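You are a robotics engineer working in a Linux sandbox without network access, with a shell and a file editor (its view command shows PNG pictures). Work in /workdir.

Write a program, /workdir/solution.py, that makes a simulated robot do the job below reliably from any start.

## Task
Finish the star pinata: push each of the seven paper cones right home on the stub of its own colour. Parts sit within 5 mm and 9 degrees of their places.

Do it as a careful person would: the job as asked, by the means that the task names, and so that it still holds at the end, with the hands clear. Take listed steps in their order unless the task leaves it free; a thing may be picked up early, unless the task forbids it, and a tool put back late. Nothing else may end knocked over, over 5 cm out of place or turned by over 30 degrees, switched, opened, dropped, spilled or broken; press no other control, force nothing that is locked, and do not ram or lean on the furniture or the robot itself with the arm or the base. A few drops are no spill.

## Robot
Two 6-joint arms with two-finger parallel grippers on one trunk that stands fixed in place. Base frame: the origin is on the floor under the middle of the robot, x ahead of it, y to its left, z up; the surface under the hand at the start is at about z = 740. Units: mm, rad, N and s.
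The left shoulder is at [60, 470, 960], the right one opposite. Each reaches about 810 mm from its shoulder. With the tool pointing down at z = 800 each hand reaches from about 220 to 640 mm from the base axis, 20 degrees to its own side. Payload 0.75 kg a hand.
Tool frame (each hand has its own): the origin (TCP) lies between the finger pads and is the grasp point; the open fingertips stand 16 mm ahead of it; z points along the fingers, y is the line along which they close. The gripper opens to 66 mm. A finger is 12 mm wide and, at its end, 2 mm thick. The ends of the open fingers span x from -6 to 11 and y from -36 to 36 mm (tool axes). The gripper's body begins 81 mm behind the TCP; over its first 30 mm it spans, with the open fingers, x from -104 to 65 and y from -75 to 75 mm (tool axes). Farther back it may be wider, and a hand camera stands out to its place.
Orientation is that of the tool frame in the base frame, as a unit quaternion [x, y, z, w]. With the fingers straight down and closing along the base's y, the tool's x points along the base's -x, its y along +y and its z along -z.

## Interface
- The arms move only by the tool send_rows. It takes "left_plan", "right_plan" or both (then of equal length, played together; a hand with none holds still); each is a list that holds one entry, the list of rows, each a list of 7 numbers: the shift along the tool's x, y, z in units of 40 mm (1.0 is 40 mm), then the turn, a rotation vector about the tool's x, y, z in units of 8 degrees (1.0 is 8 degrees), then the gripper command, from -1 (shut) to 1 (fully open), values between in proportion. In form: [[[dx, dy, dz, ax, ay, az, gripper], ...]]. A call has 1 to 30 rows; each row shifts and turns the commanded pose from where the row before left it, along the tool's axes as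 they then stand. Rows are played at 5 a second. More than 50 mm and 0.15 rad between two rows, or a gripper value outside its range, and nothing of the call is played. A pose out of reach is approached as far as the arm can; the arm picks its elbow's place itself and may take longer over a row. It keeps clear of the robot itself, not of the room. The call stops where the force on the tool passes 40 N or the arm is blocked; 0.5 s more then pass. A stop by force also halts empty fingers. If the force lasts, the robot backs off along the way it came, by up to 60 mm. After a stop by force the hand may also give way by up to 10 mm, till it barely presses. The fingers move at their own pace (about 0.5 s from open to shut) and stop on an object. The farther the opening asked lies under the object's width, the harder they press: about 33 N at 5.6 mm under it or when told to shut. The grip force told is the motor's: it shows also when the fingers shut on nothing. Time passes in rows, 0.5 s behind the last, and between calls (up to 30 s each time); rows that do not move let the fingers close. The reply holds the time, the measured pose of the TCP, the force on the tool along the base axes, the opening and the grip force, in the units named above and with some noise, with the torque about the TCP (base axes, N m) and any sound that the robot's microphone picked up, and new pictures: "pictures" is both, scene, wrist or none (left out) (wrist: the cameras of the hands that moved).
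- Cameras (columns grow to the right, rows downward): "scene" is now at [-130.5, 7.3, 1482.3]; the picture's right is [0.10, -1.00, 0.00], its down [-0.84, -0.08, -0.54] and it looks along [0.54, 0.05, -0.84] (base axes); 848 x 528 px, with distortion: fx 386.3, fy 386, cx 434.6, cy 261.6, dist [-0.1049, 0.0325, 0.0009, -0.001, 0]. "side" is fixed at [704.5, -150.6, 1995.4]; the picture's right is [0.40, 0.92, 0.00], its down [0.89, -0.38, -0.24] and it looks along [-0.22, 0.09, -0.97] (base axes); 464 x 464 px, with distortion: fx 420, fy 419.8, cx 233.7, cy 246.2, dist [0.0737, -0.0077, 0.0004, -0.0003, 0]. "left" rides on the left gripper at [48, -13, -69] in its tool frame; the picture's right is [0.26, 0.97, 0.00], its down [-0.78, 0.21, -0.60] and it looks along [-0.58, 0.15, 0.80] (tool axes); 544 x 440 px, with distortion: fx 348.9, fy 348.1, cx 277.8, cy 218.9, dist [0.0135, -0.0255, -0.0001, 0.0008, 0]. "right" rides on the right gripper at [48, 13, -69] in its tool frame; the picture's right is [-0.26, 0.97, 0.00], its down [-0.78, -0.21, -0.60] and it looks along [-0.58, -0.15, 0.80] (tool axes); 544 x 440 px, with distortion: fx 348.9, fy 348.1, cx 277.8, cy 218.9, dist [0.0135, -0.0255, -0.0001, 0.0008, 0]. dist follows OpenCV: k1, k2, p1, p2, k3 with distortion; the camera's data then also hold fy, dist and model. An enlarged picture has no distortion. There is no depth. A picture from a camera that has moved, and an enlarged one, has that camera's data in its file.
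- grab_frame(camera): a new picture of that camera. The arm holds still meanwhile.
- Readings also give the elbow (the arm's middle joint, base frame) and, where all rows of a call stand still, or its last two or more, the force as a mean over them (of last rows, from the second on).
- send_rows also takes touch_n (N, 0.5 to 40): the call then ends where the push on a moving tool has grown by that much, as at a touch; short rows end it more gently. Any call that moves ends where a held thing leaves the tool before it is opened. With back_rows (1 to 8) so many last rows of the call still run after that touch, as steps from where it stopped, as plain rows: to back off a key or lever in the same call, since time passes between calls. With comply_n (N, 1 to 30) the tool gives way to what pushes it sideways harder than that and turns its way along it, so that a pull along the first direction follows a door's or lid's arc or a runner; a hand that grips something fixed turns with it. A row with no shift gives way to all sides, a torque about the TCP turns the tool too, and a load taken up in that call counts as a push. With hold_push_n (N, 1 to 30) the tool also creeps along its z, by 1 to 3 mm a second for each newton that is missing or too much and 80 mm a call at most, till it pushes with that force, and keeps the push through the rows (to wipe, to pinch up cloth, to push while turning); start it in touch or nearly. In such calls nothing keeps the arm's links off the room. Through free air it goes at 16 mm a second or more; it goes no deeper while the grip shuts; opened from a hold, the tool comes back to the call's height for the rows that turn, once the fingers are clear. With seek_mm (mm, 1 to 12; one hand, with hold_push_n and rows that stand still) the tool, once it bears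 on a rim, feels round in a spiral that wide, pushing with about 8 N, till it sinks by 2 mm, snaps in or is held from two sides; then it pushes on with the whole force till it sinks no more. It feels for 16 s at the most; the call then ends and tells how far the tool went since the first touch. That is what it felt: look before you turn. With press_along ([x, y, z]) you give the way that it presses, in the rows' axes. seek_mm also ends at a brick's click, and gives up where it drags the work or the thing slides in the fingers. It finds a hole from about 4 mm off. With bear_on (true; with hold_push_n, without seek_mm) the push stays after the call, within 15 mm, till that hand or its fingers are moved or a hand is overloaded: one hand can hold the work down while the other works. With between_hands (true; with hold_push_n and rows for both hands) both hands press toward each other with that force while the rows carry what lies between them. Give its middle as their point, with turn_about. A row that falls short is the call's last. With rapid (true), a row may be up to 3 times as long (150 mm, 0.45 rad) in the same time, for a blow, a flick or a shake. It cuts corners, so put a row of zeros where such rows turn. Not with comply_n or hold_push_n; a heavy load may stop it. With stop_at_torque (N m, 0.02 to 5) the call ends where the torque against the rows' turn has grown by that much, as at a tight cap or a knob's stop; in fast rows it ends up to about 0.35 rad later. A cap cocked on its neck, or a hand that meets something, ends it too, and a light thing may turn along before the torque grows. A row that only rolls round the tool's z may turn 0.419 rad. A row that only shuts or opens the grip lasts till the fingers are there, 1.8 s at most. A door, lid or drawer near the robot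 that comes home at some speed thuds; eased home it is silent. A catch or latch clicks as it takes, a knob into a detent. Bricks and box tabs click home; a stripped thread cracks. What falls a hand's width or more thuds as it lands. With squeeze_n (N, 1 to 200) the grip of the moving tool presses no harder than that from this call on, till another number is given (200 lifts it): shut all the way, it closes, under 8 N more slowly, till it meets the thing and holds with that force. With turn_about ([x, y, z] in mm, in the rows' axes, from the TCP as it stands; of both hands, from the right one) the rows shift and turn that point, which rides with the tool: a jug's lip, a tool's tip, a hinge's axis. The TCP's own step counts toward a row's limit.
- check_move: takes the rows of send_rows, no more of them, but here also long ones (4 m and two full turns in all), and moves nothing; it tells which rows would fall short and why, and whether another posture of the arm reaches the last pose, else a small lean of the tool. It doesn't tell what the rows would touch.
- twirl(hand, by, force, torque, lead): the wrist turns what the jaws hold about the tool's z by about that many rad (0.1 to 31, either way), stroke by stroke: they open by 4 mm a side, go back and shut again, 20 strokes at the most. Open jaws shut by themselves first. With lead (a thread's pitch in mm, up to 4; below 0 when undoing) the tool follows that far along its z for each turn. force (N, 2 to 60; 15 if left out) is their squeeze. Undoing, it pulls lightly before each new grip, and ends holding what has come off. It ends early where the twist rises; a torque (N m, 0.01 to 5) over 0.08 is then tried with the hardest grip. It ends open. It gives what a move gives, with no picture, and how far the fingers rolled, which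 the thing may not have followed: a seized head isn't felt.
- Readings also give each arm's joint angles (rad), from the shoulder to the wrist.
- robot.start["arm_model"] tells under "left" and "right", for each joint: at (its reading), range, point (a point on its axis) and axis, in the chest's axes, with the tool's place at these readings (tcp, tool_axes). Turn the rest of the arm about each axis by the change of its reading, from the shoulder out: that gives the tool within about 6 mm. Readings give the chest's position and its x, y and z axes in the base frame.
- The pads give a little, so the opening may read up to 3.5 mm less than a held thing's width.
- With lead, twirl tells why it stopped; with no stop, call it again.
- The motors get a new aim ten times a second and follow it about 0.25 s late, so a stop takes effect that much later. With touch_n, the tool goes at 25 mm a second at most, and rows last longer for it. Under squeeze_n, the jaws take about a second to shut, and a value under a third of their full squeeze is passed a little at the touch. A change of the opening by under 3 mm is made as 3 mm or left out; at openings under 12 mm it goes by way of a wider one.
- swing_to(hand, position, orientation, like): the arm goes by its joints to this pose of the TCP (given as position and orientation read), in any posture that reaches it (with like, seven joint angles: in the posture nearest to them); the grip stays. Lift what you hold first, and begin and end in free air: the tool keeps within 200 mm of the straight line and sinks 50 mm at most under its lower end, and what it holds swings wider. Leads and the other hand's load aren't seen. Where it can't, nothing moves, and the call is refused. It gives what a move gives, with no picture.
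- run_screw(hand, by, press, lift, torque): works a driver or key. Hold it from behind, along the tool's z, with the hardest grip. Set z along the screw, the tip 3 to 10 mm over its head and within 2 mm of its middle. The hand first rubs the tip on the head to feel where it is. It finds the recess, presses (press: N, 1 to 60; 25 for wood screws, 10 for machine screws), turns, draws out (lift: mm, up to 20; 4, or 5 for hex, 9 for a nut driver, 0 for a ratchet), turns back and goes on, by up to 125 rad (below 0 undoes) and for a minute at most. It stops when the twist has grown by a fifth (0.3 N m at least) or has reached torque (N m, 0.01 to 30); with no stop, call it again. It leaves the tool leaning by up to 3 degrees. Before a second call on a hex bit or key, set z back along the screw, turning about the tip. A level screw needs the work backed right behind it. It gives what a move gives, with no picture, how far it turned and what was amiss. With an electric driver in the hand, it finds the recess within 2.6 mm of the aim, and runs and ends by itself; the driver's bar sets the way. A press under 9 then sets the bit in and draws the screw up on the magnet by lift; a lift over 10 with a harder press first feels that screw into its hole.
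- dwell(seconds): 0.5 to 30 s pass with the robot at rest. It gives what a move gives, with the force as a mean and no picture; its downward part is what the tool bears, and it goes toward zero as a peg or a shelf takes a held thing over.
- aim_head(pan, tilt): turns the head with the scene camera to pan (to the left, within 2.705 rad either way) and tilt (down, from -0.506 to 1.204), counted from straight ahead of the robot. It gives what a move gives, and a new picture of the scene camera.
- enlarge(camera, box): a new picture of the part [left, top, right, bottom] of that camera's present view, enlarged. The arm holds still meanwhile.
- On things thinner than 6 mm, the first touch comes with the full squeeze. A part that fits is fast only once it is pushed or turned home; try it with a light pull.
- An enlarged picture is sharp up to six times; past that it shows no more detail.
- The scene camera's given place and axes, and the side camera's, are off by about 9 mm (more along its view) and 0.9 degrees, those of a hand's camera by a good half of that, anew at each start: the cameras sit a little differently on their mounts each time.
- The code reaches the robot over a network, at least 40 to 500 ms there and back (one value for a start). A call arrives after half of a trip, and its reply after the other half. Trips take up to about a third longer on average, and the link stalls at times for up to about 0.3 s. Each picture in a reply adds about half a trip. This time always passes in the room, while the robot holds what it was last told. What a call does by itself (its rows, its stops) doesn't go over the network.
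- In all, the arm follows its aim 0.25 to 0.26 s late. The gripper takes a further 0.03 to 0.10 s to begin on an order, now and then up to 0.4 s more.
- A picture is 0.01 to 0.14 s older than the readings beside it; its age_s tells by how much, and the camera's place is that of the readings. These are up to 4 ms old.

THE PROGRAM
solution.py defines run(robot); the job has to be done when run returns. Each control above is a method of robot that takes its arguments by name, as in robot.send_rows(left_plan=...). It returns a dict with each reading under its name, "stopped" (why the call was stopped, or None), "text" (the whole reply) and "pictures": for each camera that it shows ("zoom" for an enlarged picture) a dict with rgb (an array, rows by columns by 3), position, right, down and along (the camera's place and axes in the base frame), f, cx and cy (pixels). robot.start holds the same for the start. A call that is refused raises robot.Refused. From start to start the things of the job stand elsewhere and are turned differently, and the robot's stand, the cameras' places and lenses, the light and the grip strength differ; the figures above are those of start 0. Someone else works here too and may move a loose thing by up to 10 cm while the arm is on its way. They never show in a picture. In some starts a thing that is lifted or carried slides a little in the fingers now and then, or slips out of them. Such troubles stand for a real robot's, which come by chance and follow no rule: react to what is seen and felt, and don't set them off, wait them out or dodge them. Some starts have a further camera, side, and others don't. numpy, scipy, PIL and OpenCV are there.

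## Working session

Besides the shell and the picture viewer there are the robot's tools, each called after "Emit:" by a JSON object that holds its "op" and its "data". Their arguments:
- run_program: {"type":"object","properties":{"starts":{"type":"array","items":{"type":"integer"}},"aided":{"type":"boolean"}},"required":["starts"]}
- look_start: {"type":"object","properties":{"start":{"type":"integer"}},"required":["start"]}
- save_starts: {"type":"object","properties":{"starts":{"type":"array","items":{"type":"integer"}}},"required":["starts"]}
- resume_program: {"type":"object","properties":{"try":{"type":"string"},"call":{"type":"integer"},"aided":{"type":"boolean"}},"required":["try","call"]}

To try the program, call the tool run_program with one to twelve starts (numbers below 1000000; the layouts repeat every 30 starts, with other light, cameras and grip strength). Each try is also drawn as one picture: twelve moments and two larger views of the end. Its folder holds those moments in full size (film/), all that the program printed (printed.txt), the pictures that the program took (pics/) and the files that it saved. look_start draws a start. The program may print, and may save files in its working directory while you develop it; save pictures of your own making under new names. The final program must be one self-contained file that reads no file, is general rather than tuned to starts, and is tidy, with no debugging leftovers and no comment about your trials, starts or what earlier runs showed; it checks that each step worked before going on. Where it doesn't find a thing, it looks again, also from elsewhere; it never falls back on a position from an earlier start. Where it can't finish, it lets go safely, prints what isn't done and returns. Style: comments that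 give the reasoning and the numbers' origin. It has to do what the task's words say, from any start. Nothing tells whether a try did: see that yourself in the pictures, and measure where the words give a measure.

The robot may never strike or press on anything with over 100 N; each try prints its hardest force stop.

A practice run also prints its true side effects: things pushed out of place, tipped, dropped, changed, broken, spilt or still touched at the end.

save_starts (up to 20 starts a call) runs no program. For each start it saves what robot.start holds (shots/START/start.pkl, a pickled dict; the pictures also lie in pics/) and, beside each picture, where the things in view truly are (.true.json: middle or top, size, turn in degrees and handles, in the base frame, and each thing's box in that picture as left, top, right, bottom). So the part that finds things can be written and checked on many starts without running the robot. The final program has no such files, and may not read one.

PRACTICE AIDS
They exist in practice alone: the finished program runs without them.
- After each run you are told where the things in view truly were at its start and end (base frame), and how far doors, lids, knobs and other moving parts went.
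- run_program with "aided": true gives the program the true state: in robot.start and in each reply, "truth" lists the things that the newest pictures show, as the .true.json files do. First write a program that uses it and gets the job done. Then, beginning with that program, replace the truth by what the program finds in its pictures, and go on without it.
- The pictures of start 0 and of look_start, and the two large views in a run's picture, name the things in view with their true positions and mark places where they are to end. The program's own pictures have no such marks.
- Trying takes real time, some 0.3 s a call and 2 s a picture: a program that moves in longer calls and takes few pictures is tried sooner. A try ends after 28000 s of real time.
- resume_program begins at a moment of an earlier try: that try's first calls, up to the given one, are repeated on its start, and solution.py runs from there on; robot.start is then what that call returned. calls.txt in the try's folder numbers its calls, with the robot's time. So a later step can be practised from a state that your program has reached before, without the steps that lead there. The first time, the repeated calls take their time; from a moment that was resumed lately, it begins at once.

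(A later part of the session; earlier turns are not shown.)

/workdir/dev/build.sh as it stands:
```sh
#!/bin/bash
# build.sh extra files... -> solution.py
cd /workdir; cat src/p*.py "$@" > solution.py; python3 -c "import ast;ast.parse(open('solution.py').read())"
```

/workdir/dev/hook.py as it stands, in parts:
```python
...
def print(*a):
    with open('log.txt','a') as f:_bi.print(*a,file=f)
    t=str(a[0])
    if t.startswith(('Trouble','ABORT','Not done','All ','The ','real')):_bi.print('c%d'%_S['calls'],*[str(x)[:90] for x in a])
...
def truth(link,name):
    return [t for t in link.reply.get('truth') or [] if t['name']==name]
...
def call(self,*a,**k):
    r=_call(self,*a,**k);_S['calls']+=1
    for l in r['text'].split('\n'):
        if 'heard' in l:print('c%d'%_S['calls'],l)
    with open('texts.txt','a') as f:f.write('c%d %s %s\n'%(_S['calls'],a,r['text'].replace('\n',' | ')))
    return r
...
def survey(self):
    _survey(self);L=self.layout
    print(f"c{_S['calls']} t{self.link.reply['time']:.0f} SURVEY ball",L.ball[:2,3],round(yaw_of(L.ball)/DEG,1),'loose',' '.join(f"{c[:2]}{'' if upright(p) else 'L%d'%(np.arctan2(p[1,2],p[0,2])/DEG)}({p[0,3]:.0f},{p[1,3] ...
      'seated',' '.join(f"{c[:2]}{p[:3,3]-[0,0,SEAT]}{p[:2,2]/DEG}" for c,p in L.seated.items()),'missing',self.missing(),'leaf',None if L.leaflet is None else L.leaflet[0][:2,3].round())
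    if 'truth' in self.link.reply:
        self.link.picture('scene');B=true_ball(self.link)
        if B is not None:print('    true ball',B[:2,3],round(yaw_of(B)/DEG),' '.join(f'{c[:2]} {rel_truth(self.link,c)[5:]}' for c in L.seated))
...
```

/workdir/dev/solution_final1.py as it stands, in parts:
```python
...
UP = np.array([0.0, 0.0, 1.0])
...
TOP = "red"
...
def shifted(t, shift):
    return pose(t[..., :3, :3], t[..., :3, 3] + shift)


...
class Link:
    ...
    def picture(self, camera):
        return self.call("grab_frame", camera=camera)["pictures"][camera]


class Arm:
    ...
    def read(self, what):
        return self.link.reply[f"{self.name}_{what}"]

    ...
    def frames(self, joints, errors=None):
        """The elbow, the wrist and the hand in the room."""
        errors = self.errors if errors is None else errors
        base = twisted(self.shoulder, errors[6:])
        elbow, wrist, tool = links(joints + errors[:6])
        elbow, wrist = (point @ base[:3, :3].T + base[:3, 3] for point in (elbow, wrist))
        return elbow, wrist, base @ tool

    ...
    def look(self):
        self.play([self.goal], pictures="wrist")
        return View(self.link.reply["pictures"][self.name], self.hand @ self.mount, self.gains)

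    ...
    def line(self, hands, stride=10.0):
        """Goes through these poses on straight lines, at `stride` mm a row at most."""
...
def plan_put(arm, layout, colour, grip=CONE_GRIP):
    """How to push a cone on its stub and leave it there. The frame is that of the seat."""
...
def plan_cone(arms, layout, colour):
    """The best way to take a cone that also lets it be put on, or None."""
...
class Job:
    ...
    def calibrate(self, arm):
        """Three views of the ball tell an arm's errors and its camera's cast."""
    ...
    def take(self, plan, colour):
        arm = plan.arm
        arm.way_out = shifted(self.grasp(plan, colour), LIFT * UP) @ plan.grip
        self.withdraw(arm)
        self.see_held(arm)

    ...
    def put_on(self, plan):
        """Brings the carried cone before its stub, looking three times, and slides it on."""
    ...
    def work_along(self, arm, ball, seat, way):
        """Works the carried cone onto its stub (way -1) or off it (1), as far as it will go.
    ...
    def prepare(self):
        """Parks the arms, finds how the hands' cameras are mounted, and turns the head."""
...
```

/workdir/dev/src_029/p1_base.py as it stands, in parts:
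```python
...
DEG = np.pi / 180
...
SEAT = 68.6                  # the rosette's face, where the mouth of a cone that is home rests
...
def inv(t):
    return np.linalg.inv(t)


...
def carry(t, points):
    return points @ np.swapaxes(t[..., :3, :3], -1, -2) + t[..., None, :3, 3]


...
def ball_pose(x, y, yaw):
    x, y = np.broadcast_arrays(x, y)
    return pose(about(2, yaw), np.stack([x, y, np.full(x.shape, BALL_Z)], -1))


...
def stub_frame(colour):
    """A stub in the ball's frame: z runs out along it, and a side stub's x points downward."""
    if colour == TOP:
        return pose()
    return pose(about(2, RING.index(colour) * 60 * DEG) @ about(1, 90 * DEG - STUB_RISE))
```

```bash
cd /workdir; ls runs/031_start1010 runs/031_start1010/film; cat runs/031_start1010/printed.txt; grep -rl 'truly' runs/031_start1010 | head
```

```text
runs/031_start1010:
calls.txt
film
film.png
pics
printed.txt
solution.py

runs/031_start1010/film:
00_0s.png
01_40s.png
02_84s.png
03_143s.png
04_217s.png
05_326s.png
06_512s.png
07_612s.png
08_734s.png
09_901s.png
10_1045s.png
11_1193s.png
Trouble: the right arm fell short: out of reach.
Trouble: the right arm fell short: stopped in row 8 (right hand): the held thing left the tool; the commanded pose is now the measured one.
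The pink cone has slipped out.
All cones are home.
```

View /workdir/runs/031_start1010/film.png

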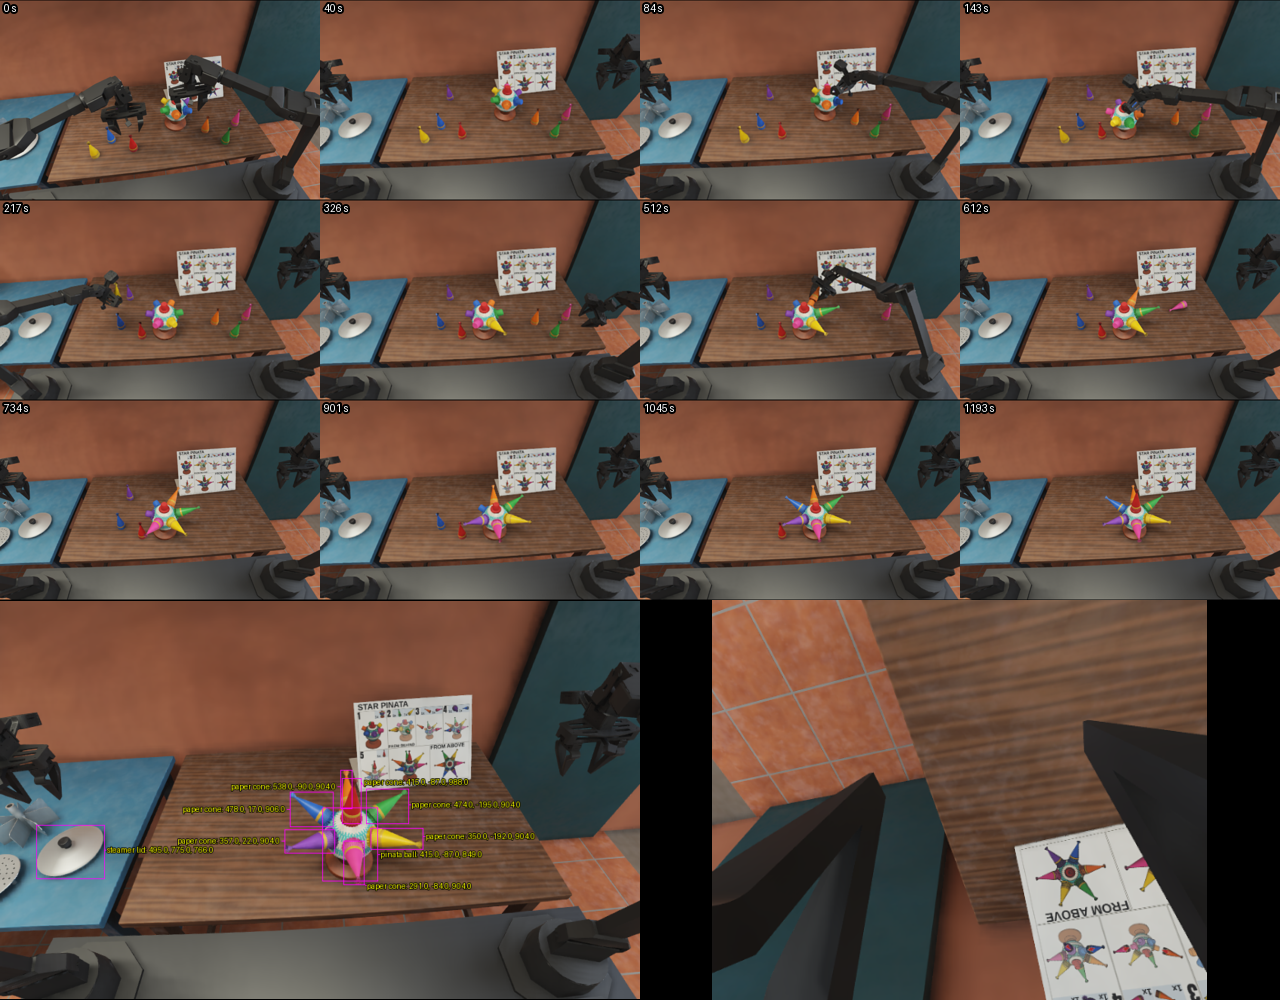

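```bash
cd /workdir; cat > dev/measure.py <<'E'
import sys,re
exec(open('/workdir/src/p1_base.py').read())
np.set_printoptions(precision=1,suppress=True,linewidth=200)
N='pink yellow green orange blue purple red'.split();A=[]
for l in open(sys.argv[1]):
    v=[float(x) for x in l.split()];s,(x,y,yaw),C=int(v[0]),v[1:4],np.reshape(v[4:],(7,3))
    def dev(p):
        B=ball_pose(p[0],p[1],(p[2]+180)*DEG)
        return np.array([carry(inv(B@stub_frame(c)),q[None])[0]-[0,0,SEAT+60.5] for c,q in zip(N,C)])
    # the ball's pose is told rounded to 1 mm and 1 degree: refine it within that rounding
    def r(p):
        d=dev(p);return np.r_[d[:,1],d[6,0],d[:6,2]-d[:6,2].mean()]
    p=least_squares(r,[x,y,yaw],bounds=([x-.5,y-.5,yaw-.5],[x+.5,y+.5,yaw+.5])).x
    d=np.linalg.norm(dev(p),axis=1);A.append(dev(p));print(s,d,'raw',np.linalg.norm(dev([x,y,yaw]),axis=1))
A=np.array(A);S=A[:,:6].reshape(-1,3);print('side mean (down, across, out)',S.mean(0),'sd',S.std(0),'dist',np.percentile(np.linalg.norm(S,axis=1),[0,50,90,100]),'top',np.linalg.norm(A[:,6],axis=1).max())
E
cat > /tmp/e31.txt <<'E'
1002 330 -43 150 224 19 904 224 -105 904 331 -166 904 437 -104 904 436 19 905 330 80 905 330 -43 988
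1003 389 7 149 283 70 904 282 -55 904 386 -117 904 495 -56 904 496 66 905 390 130 904 389 6 988
1004 457 105 -31 562 41 904 565 165 904 458 228 904 351 167 904 350 44 905 455 -19 904 457 105 988
1005 435 -33 -143 336 -107 904 450 -156 904 549 -81 904 534 41 904 420 89 904 322 16 904 435 -34 988
1006 429 -94 -169 307 -119 904 390 -211 904 511 -187 904 549 -70 904 467 23 904 347 -2 904 428 -94 988
1007 443 -59 133 358 31 904 323 -86 905 408 -177 904 527 -149 904 563 -31 904 478 59 904 442 -59 988
1008 455 -20 -47 538 -111 904 575 8 904 492 98 904 371 71 904 335 -47 905 418 -138 904 455 -21 988
1009 560 53 2 683 57 904 617 162 904 495 158 904 437 49 904 502 -55 905 624 -52 904 561 53 988
1010 415 -87 179 291 -84 904 350 -192 904 474 -195 904 538 -90 904 478 17 906 357 22 904 415 -87 988
1011 323 -34 161 207 7 904 230 -115 904 346 -154 904 440 -73 904 415 46 905 300 88 904 322 -34 988
1012 453 -75 180 330 -74 904 391 -182 904 515 -182 904 577 -75 904 515 30 905 391 31 904 454 -76 988
1013 418 -92 -168 297 -117 904 379 -209 904 500 -184 904 539 -68 904 457 25 904 337 1 904 418 -92 988
E
python3 dev/measure.py /tmp/e31.txt
```

```text
1002 [4.4 4.5 4.6 4.4 3.3 3.6 0.6] raw [4.3 4.3 4.5 4.5 3.7 3.8 0.4]
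1003 [4.7 4.7 4.9 4.6 3.5 4.8 0.7] raw [4.6 5.4 5.3 4.6 3.1 4.5 1.1]
1004 [4.4 5.1 4.8 4.3 3.6 4.8 0.7] raw [4.4 4.8 4.5 4.5 4.2 5.2 0.4]
1005 [4.9 5.  4.8 4.8 4.4 4.7 1. ] raw [4.9 5.1 4.9 4.9 4.3 4.6 1.1]
1006 [5.2 4.3 5.3 4.3 4.8 4.5 0.7] raw [5.8 4.8 5.2 4.  4.9 4.8 1.1]
1007 [4.7 3.6 4.6 4.7 4.8 4.4 0.8] raw [5.1 3.8 4.5 4.5 4.5 4.5 1.1]
1008 [4.6 4.8 5.  4.9 3.6 4.8 1.1] raw [4.7 4.5 5.  5.1 3.8 5.  1.1]
1009 [4.6 4.5 4.6 4.3 3.4 4.6 1.2] raw [4.4 4.5 4.8 4.4 3.5 4.5 1.1]
1010 [5.  4.8 4.6 4.6 2.1 4.7 0.5] raw [5.3 5.  4.5 4.5 2.1 5.2 0.4]
1011 [4.2 4.9 4.1 4.9 2.7 4.9 1.1] raw [4.5 4.6 3.8 4.8 2.9 5.3 1.1]
1012 [4.7 4.8 4.5 4.9 3.1 4.7 1. ] raw [4.5 4.9 4.9 5.2 3.1 4.3 1.5]
1013 [4.9 4.7 4.5 4.6 4.6 4.8 0.4] raw [4.9 4.7 4.6 4.9 4.7 5.  0.4]
side mean (down, across, out) [3.8 0.  2.2] sd [0.5 0.6 0.3] dist [2.1 4.6 4.9 5.3] top 1.2444505305402742
```

```bash
cd /workdir; ls runs | grep -E '^01[1-4]'; for d in runs/013*; do echo == $d; cat $d/printed.txt | cut -c1-220 | tail -60; done
```

```text
011_start3
012_start3
013_start3
014_start3
== runs/013_start3
      truth ball [407.0, 13.0, 849.0] 61.0 0 orange (array([3.6, 0.3, 1.2]), 72)
mv t207.1 right p [459.3  -0.2 933. ] err [ -2.3  -5.2 -14. ] [-2.2  1.3 -0.5] bias [ 0.   3.3 -3.5 -0.8  3.5 -1. ] F [-1.5, -2.0, -1.8] gap 0.0 26.6 []
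      truth ball [407.0, 13.0, 849.0] 61.0 0 orange (array([3.9, 0.8, 2. ]), 72)
down t211.1 right p [462.1   6.8 938. ] err [-0.4  0.5 -3.7] [ 0.5  0.2 -0. ] bias [ 0.  0. -0. -0.  0. -0.] F [-0.2, 1.5, 1.2] gap 0.0 25.7 []
down t221.9 right p [459.7   2.7 926.7] err [ -2.9  -3.6 -15. ] [-2.1  1.3 -0. ] bias [ 0.1  2.9 -3.5 -0.5  3.  -1.1] F [0.5, -0.9, 1.9] gap 0.0 25.7 []
      truth ball [407.0, 13.0, 849.0] 61.0 0 orange (array([3.9, 0.8, 2. ]), 72)
view 5.555127143859863 0.5828220858895705 [-0.3 -2.1  1.7] [-1.2  0.4 -0.1]
errors [-0.1  0.2 -0.2  0.8  0.7 -0.2] [-0.3 -1.   0.9] [ 0.1 -0.1 -0. ]
view 0 0.6053571428571428 [ 0.3  4.2 -2.7] [0.7 0.5 0.2]
errors [-0.4  0.2 -0.4  1.5  0.9 -0.9] [-0.1 -1.2 -0.5] [-0.   0.  -0.1]
view 0 0.5918367346938775 [-0.1  0.2 -0.5] [ 0.3 -0.1 -0.1]
errors [-0.4  0.2 -0.4  1.5  0.8 -0.8] [-0.3 -1.5 -0.6] [-0.1  0.  -0. ]
best 10.446637428203672 180.0 [-0.7  0.8  1.6 -0.5  1.4  2.7]
hover t258.5 left p [345.3 188.  908.9] err [ 0.7 -2.  -2.4] [0.3 0.3 0.1] bias [0. 0. 0. 0. 0. 0.] F [2.0, -0.8, 0.9] gap 65.9 0.1 []
cone 0.788135593220339 [-1.6 -1.6 -0.5] [ 0.  -0.9 -0. ]
go t265.1 left p [323.2 187.  790.1] err [ 0.2 -1.4 -0.6] [-0.   0.  -0.1] bias [0. 0. 0. 0. 0. 0.] F [0.8, -0.7, 1.5] gap 65.9 0.1 []
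cone 0.7131147540983607 [-3.3 -0.4 -1.2] [-1.2 -1.8  0. ]
go t268.5 left p [289.4 187.6 773.3] err [-0.2 -0.4 -1.2] [ 0.1 -0.   0. ] bias [ 0.1 -0.7  0.4 -0.1 -0.3  0.1] F [5.2, -4.5, -3.9] gap 65.9 0.1 []
cone 0.5172413793103449 [1.7 0.3 1.4] [-0.8 -1.   0. ]
go t276.4 left p [266.6 188.2 760.2] err [ 0.3 -0.  -0.8] [-0.  -0.   0.2] bias [ 0.1 -0.3  0.3 -0.1 -0.2  0.1] F [-3.2, 2.4, 1.0] gap 65.9 0.0 []
cone 0.5268817204301075 [ 0.5 -0.2  0.7] [-0.2  0.5 -0. ]
grip t280.6 left p [267.  187.1 762.3] err [ 0.7 -1.1  1.3] [-0.2  0.3  0.2] bias [ 0.1 -0.3  0.3 -0.1 -0.2  0.1] F [-2.3, 2.1, 0.8] gap 42.5 10.1 []
lift t283.5 left p [266.5 187.5 908.1] err [-0.6  0.4 -4.2] [0.2 0.4 0.1] bias [ 0.1 -0.3  0.3 -0.1 -0.2  0.1] F [-0.3, -0.4, -4.4] gap 42.5 10.3 []
held 0.43157894736842106 [0.4 1.4 1.2] [ 1.5  2.7 -1.7]
best 20.0 20.0 [-0.7  0.5  1.4 -1.   0.9  1.5]
held 0.6559139784946236 [ 0.6  1.5 -0.7] [-0.1  0.9  0.1]
ball 0.7204301075268817 [ 0.8 -0.9  1.2] [ 0.3 -0.5 -0.5]
   cone in stub [ -3.3  -0.5 128.5] [-1.2 -2.7 57.2]
s115 t304.1 left p [403.8  12.1 992.9] err [-1.4  0.5 -3. ] [0.4 0.6 0.1] bias [ 0.2 -1.1  0.6 -0.6 -0.2  0.4] F [0.6, -0.7, -3.1] gap 42.2 10.0 []
held 0.6129032258064516 [ 0.7  1.4 -0.8] [-0.   0.8  0. ]
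ball 0.4406779661016949 [ 0.2  0.4 -0.3] [ 0.  -0.2 -0.1]
   cone in stub [ -0.1  -1.  113.1] [-0.1  0.7 57.3]
aim 95 read [-0.5 -0.5 95.8] F [-0.7  1.2  3.5] 42.2 []
aim 80 read [ 1.   0.1 83.5] F [1.6 2.1 3.2] 42.5 []
aim 72 read [ 1.6  0.1 77.2] F [1.5 3.6 3.8] 42.9 []
aim 66 read [ 1.7  0.2 72.1] F [2.  3.1 3.8] 42.9 []
aim 60 read [ 1.5 -0.1 68.4] F [-1.  -2.5  9.1] 42.9 []
      truth ball [407.0, 13.0, 849.0] 61.0 0 red (array([-0.9, -0.5,  0.4]), 0)
aim 54 read [ 1.9  0.4 64.3] F [-0.5 -1.8 10.1] 42.9 []
aim 48 read [ 2.1  1.7 63.9] F [-2.7 -1.  12.9] 42.9 []
      truth ball [407.0, 13.0, 848.0] 61.0 0 red (array([-0.5,  0.9, -1.6]), 0)
aim 42 read [ 2.3  2.1 63.1] F [-3.  -6.2 17.3] 42.9 []
aim 36 read [ 3.4  3.  63.4] F [-4.2 -8.9 20.6] 42.9 []
      truth ball [407.0, 13.0, 848.0] 61.0 0 red (array([ 0.4,  1.4, -1.6]), 0)
aim 30 read [ 5.2  4.4 63. ] F [-5.3 -8.2 26.4] 42.9 []
      truth ball [407.0, 11.0, 849.0] 62.0 1 red (array([ 0.8,  2.7, -1.6]), 1)
aim 50 read [ 3.7  2.2 63.8] F [ 1.2 -1.8  6.3] 42.9 []
aim 65 read [ 2.4 -0.1 66.2] F [ 2.7  3.3 -2.9] 42.9 []
aim 75 read [ 1.7 -2.3 68. ] F [ 2.7  3.3 -5.9] 42.9 []
      truth ball [406.0, 14.0, 850.0] 61.0 1 red (array([ 0. , -0. ,  3.4]), 2)
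aim 85 read [ 1.5 -2.6 77.4] F [ 2.   5.  -6.5] 42.9 []
      truth ball [406.0, 14.0, 850.0] 61.0 1 red (array([ 0.5, -0.9, 12.4]), 2)
aim 70 read [ 3.2  0.  75.8] F [2.8 4.  3.2] 42.9 []
aim 60 read [ 3.   0.1 65.6] F [1.6 2.3 2.4] 42.9 []
      truth ball [407.0, 13.0, 849.0] 61.0 0 red (array([ 0.5, -0.9,  0.4]), 0)
aim 65 read [ 2.9 -0.1 65.9] F [ 3.4  3.2 -1.9] 42.9 []
open t342.6 left p [404.8  11.3 946. ] err [-0.8 -0.9  0.4] [0.3 0.3 0. ] bias [ 0.2 -0.6  0.2 -0.2  0.1  0.1] F [1.4, -1.5, -0.9] gap 59.9 0.0 []
      truth ball [407.0, 13.0, 849.0] 61.0 0 red (array([ 0.5, -0.9,  0.4]), 0)
      truth ball [407.0, 13.0, 849.0] 61.0 0 red (array([ 0.5, -0.9,  0.4]), 0)
      truth ball [407.0, 13.0, 849.0] 61.0 0 red (array([ 0.5, -0.9,  0.4]), 0)
```

```bash
cd /workdir; d=$(ls -d runs/013* | head -1); awk '/^def run/{f=1} f' $d/solution.py | tail -70; cat runs/0*/texts.txt 2>/dev/null | grep -o 'heard: [a-z ]*' | sort | uniq -c
```

```text
def run(robot):
    link,L,R,ball,cones=setup(robot);a=R;calib(a,ball);name='orange'
    insert(link,a,name,ball,cones,[(95,0),(80,0),(72,0),(66,0),(63,1),(65,0)])
    a.grip(OPEN)
    # turn and carry
    spins=np.arange(0,360,15)*DEG;lean=20*DEG
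    B1=ball_pose(ball[0,3]+70,ball[1,3]+20,yaw_of(ball)+100*DEG)
    path=np.concatenate([ball[None],between(ball,B1,10)])
    seq=path[None]@ball_grip(spins,lean)[:,None]
    J,m=rate(a,seq,mkroom(ball,{},top=False),OPEN);m=ease(J).min(-1)+np.minimum(m.min(-1),0);b,i=np.unravel_index(np.argmax(m),m.shape);print('best',m.max(),spins[i]/DEG,J[b,i,0],J[b,i,-1])
    g=ball_grip(spins[i],lean)
    hover=backed(ball@g,60,90)@pose(about(1,25*DEG))
    a.follow(route(a,nearest(a.postures(hover),J[b,i,0]),mkroom(ball,cones)))
    for k,bk in enumerate((45,0)):
        v=a.look();hid=cv2.dilate(v.cover(cone_solids(cones['orange'])),np.ones((9,9)))
        B,sh=fit_outline(v,ball_shape(['orange']),ball,[8,8,4,1,1,3],10,hidden=hid,ball='self');d=twist(ball,B);print('ball',sh,d[:3],d[3:]/DEG);draw(v,f'b{k}',[(ball_shape(['orange']),B,hid,B)])
        ball=ball_pose(B[0,3],B[1,3],yaw_of(B));ball[2,3]=B[2,3]
        a.settle(ball@g@along(-bk),1.5);show(a,'go')
    a.look();a.grip(0,squeeze_n=200);show(a,'grip');a.look();rel_truth(link,name)
    up=shifted(ball,6*UP)@g
    a.line([up],3);show(a,'up')
    for k in range(6):
        a.correct();a.line([up]);show(a,'up');
        if distance(a.hand,up)<2:break
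    a.look();rel_truth(link,name)
    for Bk in between(shifted(ball,6*UP),shifted(B1,6*UP),4):
        a.line([Bk@g],6);show(a,'mv');a.look();rel_truth(link,name)
    a.bias*=0;a.line([B1@g],3);show(a,'down');a.settle(B1@g,2);show(a,'down');a.grip(OPEN);a.line([B1@g@along(-70)]);a.look();rel_truth(link,name)
    cones['orange']=B1@stub_frame('orange')@along(SEAT)
    park=pose(about(1,np.pi),[360,-560,1100]);a.follow(route(a,nearest(a.postures(park),np.array([0,0,1.5,0,1.5,0])),mkroom(B1,cones)))
    link.picture('scene');tb=truth(link,'pinata ball')[0];ball=ball_pose(*tb['centre'][:2],(tb['yaw']+180)*DEG)
    link.call('enlarge',camera='scene',box=[290,170,530,320])
    a=L;calib(a,ball)
    insert(link,a,'red',ball,cones,[(95,0),(80,0),(72,0),(66,0),(60,1),(54,0),(48,1),(42,0),(36,1),(30,1),(50,0),(65,0),(75,1),(85,1),(70,0),(60,1),(65,0)])
     36 heard: thud
      1 heard: thud 
```

```bash
cd /workdir; cat > dev/firm.py <<'E'

# dev only: a firm push on the top cone, then a light pull
def run(robot):
    job=Job(robot);job.prepare();job.survey()
    for arm in job.arms:job.calibrate(arm);job.survey()
    plan=plan_cone(job.arms,job.layout,TOP)
    if plan is None:_bi.print('no plan');return
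    def push_home(arm,ball,seat):
        ball,gap=job.work_along(arm,ball,seat,-1);_bi.print('gap',round(gap,1))
        goal=arm.frames(arm.goal)[2];hand=arm.hand
        def show(d):
            arm.line([shifted(goal,-d*UP)],3);arm.look();r=job.link.call('dwell',seconds=1);job.link.picture(arm.name)
            b=truth(job.link,'pinata ball');c=max(truth(job.link,'paper cone'),key=lambda t:t['centre'][2])
            _bi.print('aim',d,'sunk',round((hand-arm.hand)[2,3],1),'F',r[arm.name+'_wrist_force'],'cone',c['centre'],c['tilt'],'ball',b[0]['centre'] if b else '',b[0]['tilt'] if b else '');return r[arm.name+'_wrist_force'][2]
        last=0
        for d in range(0,70,6):
            last=d
            try:
                if show(d)>33:break
            except Trouble as t:_bi.print(t);break
        for d in (last//2,0,-8,-16,-24,-32):show(d)
        arm.held=job.carried=None;arm.way_out=None
    job.push_home=push_home
    job.take(plan,TOP);job.put_on(plan_put(plan.arm,job.layout,TOP,inv(plan.arm.held)))
    _bi.print('heard:',[l for l in open('log.txt') if 'heard' in l])
E
dev/build.sh dev/hook.py dev/firm.py
```

```text
(no output)
```

Emit:
{"op": "run_program", "data": {"starts": [3,7], "aided": true}}

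```text
start 3: the program ran to its end; ended at 258 s after 172 calls; force stops 1, the hardest at 40 N; side effects: pinata red is still touched; pinata pot does not stay where it was left; picture: runs/032_start3/film.png
truly, at the start (base frame, mm): pinata ball middle [407.0, 12.0, 849.0], turned 63.0 degrees; paper cone middle [376.0, -346.0, 801.0], turned -88.0 degrees; paper cone middle [330.0, 452.0, 801.0], turned 9.0 degrees; paper cone middle [371.0, -235.0, 801.0], turned 174.0 degrees; paper cone middle [540.0, -192.0, 801.0], turned -136.0 degrees; paper cone middle [267.0, 273.0, 801.0], turned -39.0 degrees; paper cone middle [366.0, 301.0, 801.0], turned -163.0 degrees; paper cone middle [269.0, 190.0, 801.0], turned -144.0 degrees
truly, at the end (base frame, mm): pinata ball middle [405.0, 19.0, 853.0], turned 63.0 degrees; paper cone middle [376.0, -346.0, 801.0], turned -88.0 degrees; paper cone middle [330.0, 452.0, 801.0], turned 9.0 degrees; paper cone middle [371.0, -235.0, 801.0], turned 174.0 degrees; paper cone middle [540.0, -192.0, 801.0], turned -136.0 degrees; paper cone middle [267.0, 273.0, 801.0], turned -39.0 degrees; paper cone middle [366.0, 301.0, 801.0], turned -163.0 degrees; paper cone middle [399.0, 22.0, 1010.0], turned 0.0 degrees
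gap 1.7
aim 0 sunk 0.1 F [1.8, 0.6, 0.9] cone [407.0, 12.0, 989.0] 0 ball [407.0, 12.0, 849.0] 0
aim 6 sunk 3.9 F [-1.8, 3.5, 6.7] cone [407.0, 12.0, 987.0] 0 ball [407.0, 13.0, 849.0] 0
aim 12 sunk 4.3 F [-3.6, 5.5, 11.9] cone [407.0, 12.0, 986.0] 0 ball [407.0, 13.0, 849.0] 0
aim 18 sunk 4.3 F [-4.8, 7.1, 16.8] cone [409.0, 10.0, 986.0] 1 ball [408.0, 12.0, 849.0] 1
aim 24 sunk 4.4 F [-5.7, 6.8, 19.1] cone [410.0, 9.0, 986.0] 1 ball [408.0, 11.0, 849.0] 1
aim 30 sunk 4.3 F [-5.9, 7.3, 22.2] cone [411.0, 8.0, 987.0] 1 ball [409.0, 11.0, 849.0] 1
aim 36 sunk 4.7 F [-7.2, 9.6, 25.1] cone [412.0, 6.0, 987.0] 2 ball [410.0, 10.0, 850.0] 2
aim 42 sunk 4.7 F [-8.1, 11.5, 28.6] cone [414.0, 5.0, 987.0] 2 ball [411.0, 9.0, 850.0] 2
aim 48 sunk 4.7 F [-7.8, 12.5, 32.0] cone [415.0, 4.0, 987.0] 2 ball [412.0, 9.0, 850.0] 2
aim 54 sunk 5.4 F [-10.2, 15.7, 32.6] cone [416.0, 6.0, 987.0] 2 ball [413.0, 9.0, 850.0] 2
the left arm fell short: stopped in row 1 (left hand): the force on the tool passed its limit at 40 N (the readings are from after the stop); the commanded pose is now the measured one
aim 30 sunk 6.5 F [7.6, -8.9, 18.9] cone [409.0, 13.0, 989.0] 1 ball [409.0, 13.0, 849.0] 0
aim 0 sunk 1.6 F [4.3, -2.3, -0.3] cone [400.0, 22.0, 992.0] 3 ball [405.0, 18.0, 853.0] 3
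aim -8 sunk -0.6 F [3.9, -2.4, -2.9] cone [400.0, 22.0, 994.0] 2 ball [406.0, 18.0, 852.0] 3
aim -16 sunk -2.7 F [4.8, -2.9, -4.4] cone [399.0, 23.0, 996.0] 2 ball [405.0, 19.0, 853.0] 3
aim -24 sunk -7.8 F [4.6, -3.7, -5.1] cone [399.0, 22.0, 1002.0] 2 ball [405.0, 19.0, 853.0] 3
aim -32 sunk -16.2 F [3.6, -1.7, -6.0] cone [399.0, 22.0, 1010.0] 2 ball [405.0, 19.0, 853.0] 3
heard: []

start 7: the program ran to its end; ended at 61 s after 53 calls; force stops 0; side effects: none; picture: runs/032_start7/film.png
truly, at the start (base frame, mm): pinata ball middle [389.0, -3.0, 849.0], turned -115.0 degrees; paper cone middle [506.0, -531.0, 801.0], turned 158.0 degrees; paper cone middle [390.0, 306.0, 801.0], turned 46.0 degrees; paper cone middle [365.0, -212.0, 801.0], turned 123.0 degrees; paper cone middle [530.0, -394.0, 801.0], turned -121.0 degrees; paper cone middle [311.0, 207.0, 801.0], turned -106.0 degrees; paper cone middle [516.0, 338.0, 801.0], turned -7.0 degrees; paper cone middle [471.0, 235.0, 801.0], turned 81.0 degrees
truly, at the end (base frame, mm): pinata ball middle [389.0, -3.0, 849.0], turned -115.0 degrees; paper cone middle [506.0, -531.0, 801.0], turned 158.0 degrees; paper cone middle [390.0, 306.0, 801.0], turned 46.0 degrees; paper cone middle [365.0, -212.0, 801.0], turned 123.0 degrees; paper cone middle [530.0, -394.0, 801.0], turned -121.0 degrees; paper cone middle [311.0, 207.0, 801.0], turned -106.0 degrees; paper cone middle [516.0, 338.0, 801.0], turned -7.0 degrees; paper cone middle [471.0, 235.0, 801.0], turned 81.0 degrees; steamer lid middle [495.0, 725.0, 766.0], turned -90.0 degrees
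no plan
```

```bash
cd /workdir; cp dev/solution_final1.py solution.py; md5sum solution.py
```

```text
7628f882b0ff7615c869e45e46d28bd7  solution.py
```

```bash
cd /workdir; cmp solution.py dev/solution_final1.py && echo same
```

```text
same
```

Emit:
{"op": "run_program", "data": {"starts": [1014,1015,1016,1017,1018,1019,1020,1021,1022,1023,1024,1025]}}

```text
start 1014: the program ran to its end; ended at 1021 s after 508 calls; force stops 0; side effects: none; picture: runs/033_start1014/film.png
truly, at the start (base frame, mm): pinata ball middle [417.0, -20.0, 849.0], turned -53.0 degrees; paper cone middle [620.0, -375.0, 801.0], turned 120.0 degrees; paper cone middle [440.0, 359.0, 801.0], turned 56.0 degrees; paper cone middle [387.0, -413.0, 801.0], turned 53.0 degrees; paper cone middle [591.0, -256.0, 801.0], turned -76.0 degrees; paper cone middle [308.0, 266.0, 801.0], turned 149.0 degrees; paper cone middle [678.0, 168.0, 801.0], turned 57.0 degrees; paper cone middle [588.0, 134.0, 801.0], turned 178.0 degrees
truly, at the end (base frame, mm): pinata ball middle [419.0, -8.0, 849.0], turned 150.0 degrees; paper cone middle [312.0, 53.0, 904.0], turned -132.0 degrees; paper cone middle [313.0, -71.0, 904.0], turned -32.0 degrees; paper cone middle [419.0, -132.0, 904.0], turned -37.0 degrees; paper cone middle [525.0, -70.0, 904.0], turned -85.0 degrees; paper cone middle [524.0, 53.0, 905.0], turned -131.0 degrees; paper cone middle [418.0, 115.0, 904.0], turned 176.0 degrees; paper cone middle [419.0, -9.0, 988.0], turned -164.0 degrees; steamer lid middle [495.0, 775.0, 766.0], turned -90.0 degrees
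All cones are home.

start 1015: the program ran to its end; ended at 1003 s after 533 calls; force stops 0; side effects: none; picture: runs/033_start1015/film.png
truly, at the start (base frame, mm): pinata ball middle [452.0, -149.0, 849.0], turned -175.0 degrees; paper cone middle [597.0, -506.0, 801.0], turned 73.0 degrees; paper cone middle [526.0, 302.0, 801.0], turned 130.0 degrees; paper cone middle [433.0, -333.0, 801.0], turned 114.0 degrees; paper cone middle [667.0, -233.0, 801.0], turned 8.0 degrees; paper cone middle [398.0, 246.0, 801.0], turned -117.0 degrees; paper cone middle [655.0, 349.0, 801.0], turned -176.0 degrees; paper cone middle [555.0, 156.0, 801.0], turned -48.0 degrees
truly, at the end (base frame, mm): pinata ball middle [439.0, -6.0, 849.0], turned -160.0 degrees; paper cone middle [323.0, -48.0, 905.0], turned -124.0 degrees; paper cone middle [418.0, -127.0, 905.0], turned 157.0 degrees; paper cone middle [534.0, -84.0, 904.0], turned 55.0 degrees; paper cone middle [554.0, 37.0, 904.0], turned 42.0 degrees; paper cone middle [459.0, 115.0, 905.0], turned -12.0 degrees; paper cone middle [344.0, 73.0, 904.0], turned -26.0 degrees; paper cone middle [438.0, -6.0, 988.0], turned -7.0 degrees; steamer lid middle [545.0, 775.0, 766.0], turned -90.0 degrees
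Trouble: the orange cone does not go on its stub.
All cones are home.

start 1016: the program ran to its end; ended at 1065 s after 565 calls; force stops 0; side effects: none; picture: runs/033_start1016/film.png
truly, at the start (base frame, mm): pinata ball middle [548.0, -43.0, 849.0], turned -32.0 degrees; paper cone middle [435.0, -507.0, 801.0], turned -92.0 degrees; paper cone middle [278.0, 268.0, 801.0], turned -13.0 degrees; paper cone middle [396.0, -415.0, 801.0], turned -109.0 degrees; paper cone middle [616.0, -232.0, 801.0], turned -9.0 degrees; paper cone middle [290.0, 92.0, 801.0], turned 98.0 degrees; paper cone middle [560.0, 295.0, 801.0], turned -37.0 degrees; paper cone middle [360.0, 183.0, 801.0], turned 113.0 degrees
truly, at the end (base frame, mm): pinata ball middle [506.0, 56.0, 849.0], turned -29.0 degrees; paper cone middle [614.0, -3.0, 904.0], turned -154.0 degrees; paper cone middle [611.0, 120.0, 904.0], turned 138.0 degrees; paper cone middle [503.0, 179.0, 904.0], turned -15.0 degrees; paper cone middle [397.0, 114.0, 904.0], turned -131.0 degrees; paper cone middle [400.0, -8.0, 905.0], turned 140.0 degrees; paper cone middle [508.0, -68.0, 904.0], turned -172.0 degrees; paper cone middle [506.0, 55.0, 988.0], turned 129.0 degrees; steamer lid middle [445.0, 725.0, 766.0], turned -90.0 degrees; pinata leaflet middle [672.0, -503.0, 873.0], turned -89.0 degrees
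All cones are home.

start 1017: the program ran to its end; ended at 1061 s after 541 calls; force stops 0; side effects: none; picture: runs/033_start1017/film.png
truly, at the start (base frame, mm): pinata ball middle [408.0, -135.0, 849.0], turned 155.0 degrees; paper cone middle [364.0, -469.0, 801.0], turned 83.0 degrees; paper cone middle [429.0, 248.0, 801.0], turned -83.0 degrees; paper cone middle [349.0, -377.0, 801.0], turned 6.0 degrees; paper cone middle [442.0, -408.0, 801.0], turned 165.0 degrees; paper cone middle [379.0, 169.0, 801.0], turned 39.0 degrees; paper cone middle [542.0, 130.0, 801.0], turned -159.0 degrees; paper cone middle [405.0, 79.0, 801.0], turned -150.0 degrees
truly, at the end (base frame, mm): pinata ball middle [401.0, -85.0, 849.0], turned 178.0 degrees; paper cone middle [278.0, -80.0, 904.0], turned 178.0 degrees; paper cone middle [336.0, -189.0, 904.0], turned -53.0 degrees; paper cone middle [458.0, -194.0, 904.0], turned 54.0 degrees; paper cone middle [525.0, -89.0, 904.0], turned 86.0 degrees; paper cone middle [466.0, 19.0, 905.0], turned 140.0 degrees; paper cone middle [344.0, 24.0, 904.0], turned 10.0 degrees; paper cone middle [401.0, -85.0, 988.0], turned -123.0 degrees; steamer lid middle [445.0, 725.0, 766.0], turned -90.0 degrees
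Trouble: the right arm fell short: stopped in row 1 (right hand): the held thing left the tool; the commanded pose is now the measured one.
All cones are home.

start 1018: the program ran to its end; ended at 945 s after 497 calls; force stops 0; side effects: none; picture: runs/033_start1018/film.png
truly, at the start (base frame, mm): pinata ball middle [402.0, -72.0, 849.0], turned -180.0 degrees; paper cone middle [408.0, -347.0, 801.0], turned -101.0 degrees; paper cone middle [359.0, 312.0, 801.0], turned 44.0 degrees; paper cone middle [548.0, -202.0, 801.0], turned -58.0 degrees; paper cone middle [558.0, -299.0, 801.0], turned 81.0 degrees; paper cone middle [266.0, 164.0, 801.0], turned -1.0 degrees; paper cone middle [440.0, 268.0, 801.0], turned 115.0 degrees; paper cone middle [580.0, 27.0, 801.0], turned -98.0 degrees
truly, at the end (base frame, mm): pinata ball middle [342.0, -38.0, 849.0], turned 178.0 degrees; paper cone middle [219.0, -34.0, 904.0], turned -54.0 degrees; paper cone middle [278.0, -143.0, 904.0], turned -2.0 degrees; paper cone middle [400.0, -147.0, 904.0], turned -128.0 degrees; paper cone middle [465.0, -41.0, 904.0], turned 128.0 degrees; paper cone middle [406.0, 66.0, 905.0], turned 140.0 degrees; paper cone middle [284.0, 71.0, 904.0], turned -143.0 degrees; paper cone middle [342.0, -38.0, 988.0], turned -112.0 degrees; steamer lid middle [445.0, 775.0, 766.0], turned -90.0 degrees
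All cones are home.

start 1019: the program ran to its end; ended at 990 s after 554 calls; force stops 0; side effects: none; picture: runs/033_start1019/film.png
truly, at the start (base frame, mm): pinata ball middle [424.0, -21.0, 849.0], turned 89.0 degrees; paper cone middle [463.0, -355.0, 801.0], turned 102.0 degrees; paper cone middle [336.0, 254.0, 801.0], turned 171.0 degrees; paper cone middle [382.0, -339.0, 801.0], turned 30.0 degrees; paper cone middle [552.0, -380.0, 801.0], turned 57.0 degrees; paper cone middle [428.0, 188.0, 801.0], turned -44.0 degrees; paper cone middle [681.0, 228.0, 801.0], turned 170.0 degrees; paper cone middle [601.0, 60.0, 801.0], turned -38.0 degrees
truly, at the end (base frame, mm): pinata ball middle [390.0, -69.0, 849.0], turned 180.0 degrees; paper cone middle [266.0, -70.0, 904.0], turned -125.0 degrees; paper cone middle [328.0, -176.0, 904.0], turned 163.0 degrees; paper cone middle [450.0, -177.0, 904.0], turned -141.0 degrees; paper cone middle [513.0, -70.0, 904.0], turned 21.0 degrees; paper cone middle [451.0, 36.0, 905.0], turned 8.0 degrees; paper cone middle [328.0, 37.0, 904.0], turned -134.0 degrees; paper cone middle [390.0, -70.0, 988.0], turned -27.0 degrees; steamer lid middle [495.0, 725.0, 766.0], turned -90.0 degrees
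All cones are home.

start 1020: the program ran to its end; ended at 1172 s after 549 calls; force stops 0; side effects: none; picture: runs/033_start1020/film.png
truly, at the start (base frame, mm): pinata ball middle [594.0, 38.0, 849.0], turned -35.0 degrees; paper cone middle [387.0, -481.0, 801.0], turned 62.0 degrees; paper cone middle [355.0, 394.0, 801.0], turned 96.0 degrees; paper cone middle [383.0, -262.0, 801.0], turned -17.0 degrees; paper cone middle [495.0, -402.0, 801.0], turned -62.0 degrees; paper cone middle [355.0, 242.0, 801.0], turned -142.0 degrees; paper cone middle [419.0, 466.0, 801.0], turned 43.0 degrees; paper cone middle [365.0, 123.0, 801.0], turned 105.0 degrees
truly, at the end (base frame, mm): pinata ball middle [415.0, -46.0, 849.0], turned -176.0 degrees; paper cone middle [292.0, -54.0, 904.0], turned 129.0 degrees; paper cone middle [361.0, -158.0, 904.0], turned 127.0 degrees; paper cone middle [483.0, -149.0, 904.0], turned -129.0 degrees; paper cone middle [538.0, -39.0, 904.0], turned 25.0 degrees; paper cone middle [469.0, 64.0, 905.0], turned -30.0 degrees; paper cone middle [346.0, 56.0, 904.0], turned -159.0 degrees; paper cone middle [414.0, -46.0, 988.0], turned 169.0 degrees
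Trouble: the left arm fell short: out of reach.
All cones are home.

start 1021: the program ran to its end; ended at 951 s after 508 calls; force stops 0; side effects: none; picture: runs/033_start1021/film.png
truly, at the start (base frame, mm): pinata ball middle [519.0, -100.0, 849.0], turned -47.0 degrees; paper cone middle [387.0, -415.0, 801.0], turned -34.0 degrees; paper cone middle [292.0, 442.0, 801.0], turned -55.0 degrees; paper cone middle [325.0, -230.0, 801.0], turned 15.0 degrees; paper cone middle [524.0, -324.0, 801.0], turned -82.0 degrees; paper cone middle [363.0, 244.0, 801.0], turned 112.0 degrees; paper cone middle [609.0, 397.0, 801.0], turned 49.0 degrees; paper cone middle [450.0, 310.0, 801.0], turned -113.0 degrees
truly, at the end (base frame, mm): pinata ball middle [369.0, 12.0, 849.0], turned 152.0 degrees; paper cone middle [259.0, 69.0, 904.0], turned 51.0 degrees; paper cone middle [265.0, -55.0, 904.0], turned -57.0 degrees; paper cone middle [374.0, -111.0, 904.0], turned 178.0 degrees; paper cone middle [478.0, -46.0, 904.0], turned -140.0 degrees; paper cone middle [473.0, 78.0, 904.0], turned 137.0 degrees; paper cone middle [364.0, 135.0, 904.0], turned 169.0 degrees; paper cone middle [368.0, 12.0, 988.0], turned -111.0 degrees
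All cones are home.

start 1022: the program ran to its end; ended at 899 s after 471 calls; force stops 0; side effects: none; picture: runs/033_start1022/film.png
truly, at the start (base frame, mm): pinata ball middle [504.0, 33.0, 849.0], turned 59.0 degrees; paper cone middle [476.0, -409.0, 801.0], turned 1.0 degrees; paper cone middle [572.0, 308.0, 801.0], turned 96.0 degrees; paper cone middle [323.0, -171.0, 801.0], turned 39.0 degrees; paper cone middle [576.0, -221.0, 801.0], turned 160.0 degrees; paper cone middle [389.0, 272.0, 801.0], turned -122.0 degrees; paper cone middle [703.0, 344.0, 801.0], turned -133.0 degrees; paper cone middle [460.0, 283.0, 801.0], turned -93.0 degrees
truly, at the end (base frame, mm): pinata ball middle [364.0, 8.0, 849.0], turned 151.0 degrees; paper cone middle [256.0, 67.0, 904.0], turned 89.0 degrees; paper cone middle [259.0, -57.0, 904.0], turned 94.0 degrees; paper cone middle [367.0, -116.0, 904.0], turned -129.0 degrees; paper cone middle [473.0, -51.0, 904.0], turned 87.0 degrees; paper cone middle [468.0, 71.0, 905.0], turned -106.0 degrees; paper cone middle [362.0, 131.0, 904.0], turned -28.0 degrees; paper cone middle [363.0, 8.0, 988.0], turned -83.0 degrees
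All cones are home.

start 1023: the program ran to its end; ended at 994 s after 472 calls; force stops 0; side effects: none; picture: runs/033_start1023/film.png
truly, at the start (base frame, mm): pinata ball middle [407.0, 12.0, 849.0], turned 63.0 degrees; paper cone middle [376.0, -346.0, 801.0], turned -89.0 degrees; paper cone middle [330.0, 452.0, 801.0], turned 9.0 degrees; paper cone middle [371.0, -235.0, 801.0], turned 174.0 degrees; paper cone middle [540.0, -192.0, 801.0], turned -136.0 degrees; paper cone middle [268.0, 273.0, 801.0], turned -39.0 degrees; paper cone middle [366.0, 300.0, 801.0], turned -163.0 degrees; paper cone middle [270.0, 190.0, 801.0], turned -144.0 degrees
truly, at the end (base frame, mm): pinata ball middle [403.0, 13.0, 849.0], turned 146.0 degrees; paper cone middle [300.0, 81.0, 905.0], turned -81.0 degrees; paper cone middle [292.0, -42.0, 904.0], turned -50.0 degrees; paper cone middle [395.0, -110.0, 904.0], turned -86.0 degrees; paper cone middle [505.0, -55.0, 904.0], turned -140.0 degrees; paper cone middle [511.0, 67.0, 906.0], turned 85.0 degrees; paper cone middle [410.0, 136.0, 905.0], turned -8.0 degrees; paper cone middle [403.0, 12.0, 988.0], turned -56.0 degrees; steamer lid middle [395.0, 825.0, 766.0], turned -90.0 degrees
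All cones are home.

start 1024: the program ran to its end; ended at 1171 s after 499 calls; force stops 0; side effects: none; picture: runs/033_start1024/film.png
truly, at the start (base frame, mm): pinata ball middle [448.0, -98.0, 849.0], turned -22.0 degrees; paper cone middle [548.0, -393.0, 801.0], turned -7.0 degrees; paper cone middle [483.0, 254.0, 801.0], turned 180.0 degrees; paper cone middle [358.0, -358.0, 801.0], turned -172.0 degrees; paper cone middle [664.0, -351.0, 801.0], turned -115.0 degrees; paper cone middle [463.0, 127.0, 801.0], turned -8.0 degrees; paper cone middle [594.0, 193.0, 801.0], turned -49.0 degrees; paper cone middle [599.0, 104.0, 801.0], turned 40.0 degrees
truly, at the end (base frame, mm): pinata ball middle [458.0, -109.0, 849.0], turned 177.0 degrees; paper cone middle [335.0, -101.0, 904.0], turned 86.0 degrees; paper cone middle [391.0, -212.0, 904.0], turned 148.0 degrees; paper cone middle [513.0, -219.0, 904.0], turned 63.0 degrees; paper cone middle [581.0, -117.0, 904.0], turned -101.0 degrees; paper cone middle [526.0, -6.0, 905.0], turned 92.0 degrees; paper cone middle [403.0, 1.0, 905.0], turned 51.0 degrees; paper cone middle [458.0, -109.0, 988.0], turned 50.0 degrees; steamer lid middle [545.0, 725.0, 766.0], turned -90.0 degrees
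All cones are home.

start 1025: the program ran to its end; ended at 1061 s after 531 calls; force stops 0; side effects: none; picture: runs/033_start1025/film.png
truly, at the start (base frame, mm): pinata ball middle [522.0, -178.0, 849.0], turned 140.0 degrees; paper cone middle [392.0, -587.0, 801.0], turned -144.0 degrees; paper cone middle [436.0, 200.0, 801.0], turned -90.0 degrees; paper cone middle [446.0, -489.0, 801.0], turned 35.0 degrees; paper cone middle [446.0, -375.0, 801.0], turned -7.0 degrees; paper cone middle [338.0, 6.0, 801.0], turned 76.0 degrees; paper cone middle [606.0, 118.0, 801.0], turned 65.0 degrees; paper cone middle [499.0, 55.0, 801.0], turned -113.0 degrees
truly, at the end (base frame, mm): pinata ball middle [407.0, -114.0, 849.0], turned -153.0 degrees; paper cone middle [297.0, -170.0, 904.0], turned 107.0 degrees; paper cone middle [401.0, -237.0, 904.0], turned -155.0 degrees; paper cone middle [510.0, -182.0, 904.0], turned -53.0 degrees; paper cone middle [517.0, -57.0, 904.0], turned 8.0 degrees; paper cone middle [413.0, 9.0, 904.0], turned -172.0 degrees; paper cone middle [304.0, -46.0, 904.0], turned -124.0 degrees; paper cone middle [406.0, -114.0, 988.0], turned -78.0 degrees; steamer lid middle [495.0, 725.0, 766.0], turned -90.0 degrees
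All cones are home.
```

```bash
cd /workdir; head -5 runs/033_start1017/calls.txt | cut -c1-200; grep -n -i -B7 -A12 -E 'left the tool|stopped' runs/033_start1017/calls.txt | cut -c1-200 | head -50
```

```text
1 4.7 s send_rows
2 5.5 s swing_to
3 9.6 s send_rows
4 10.5 s swing_to
5 10.7 s grab_frame
```

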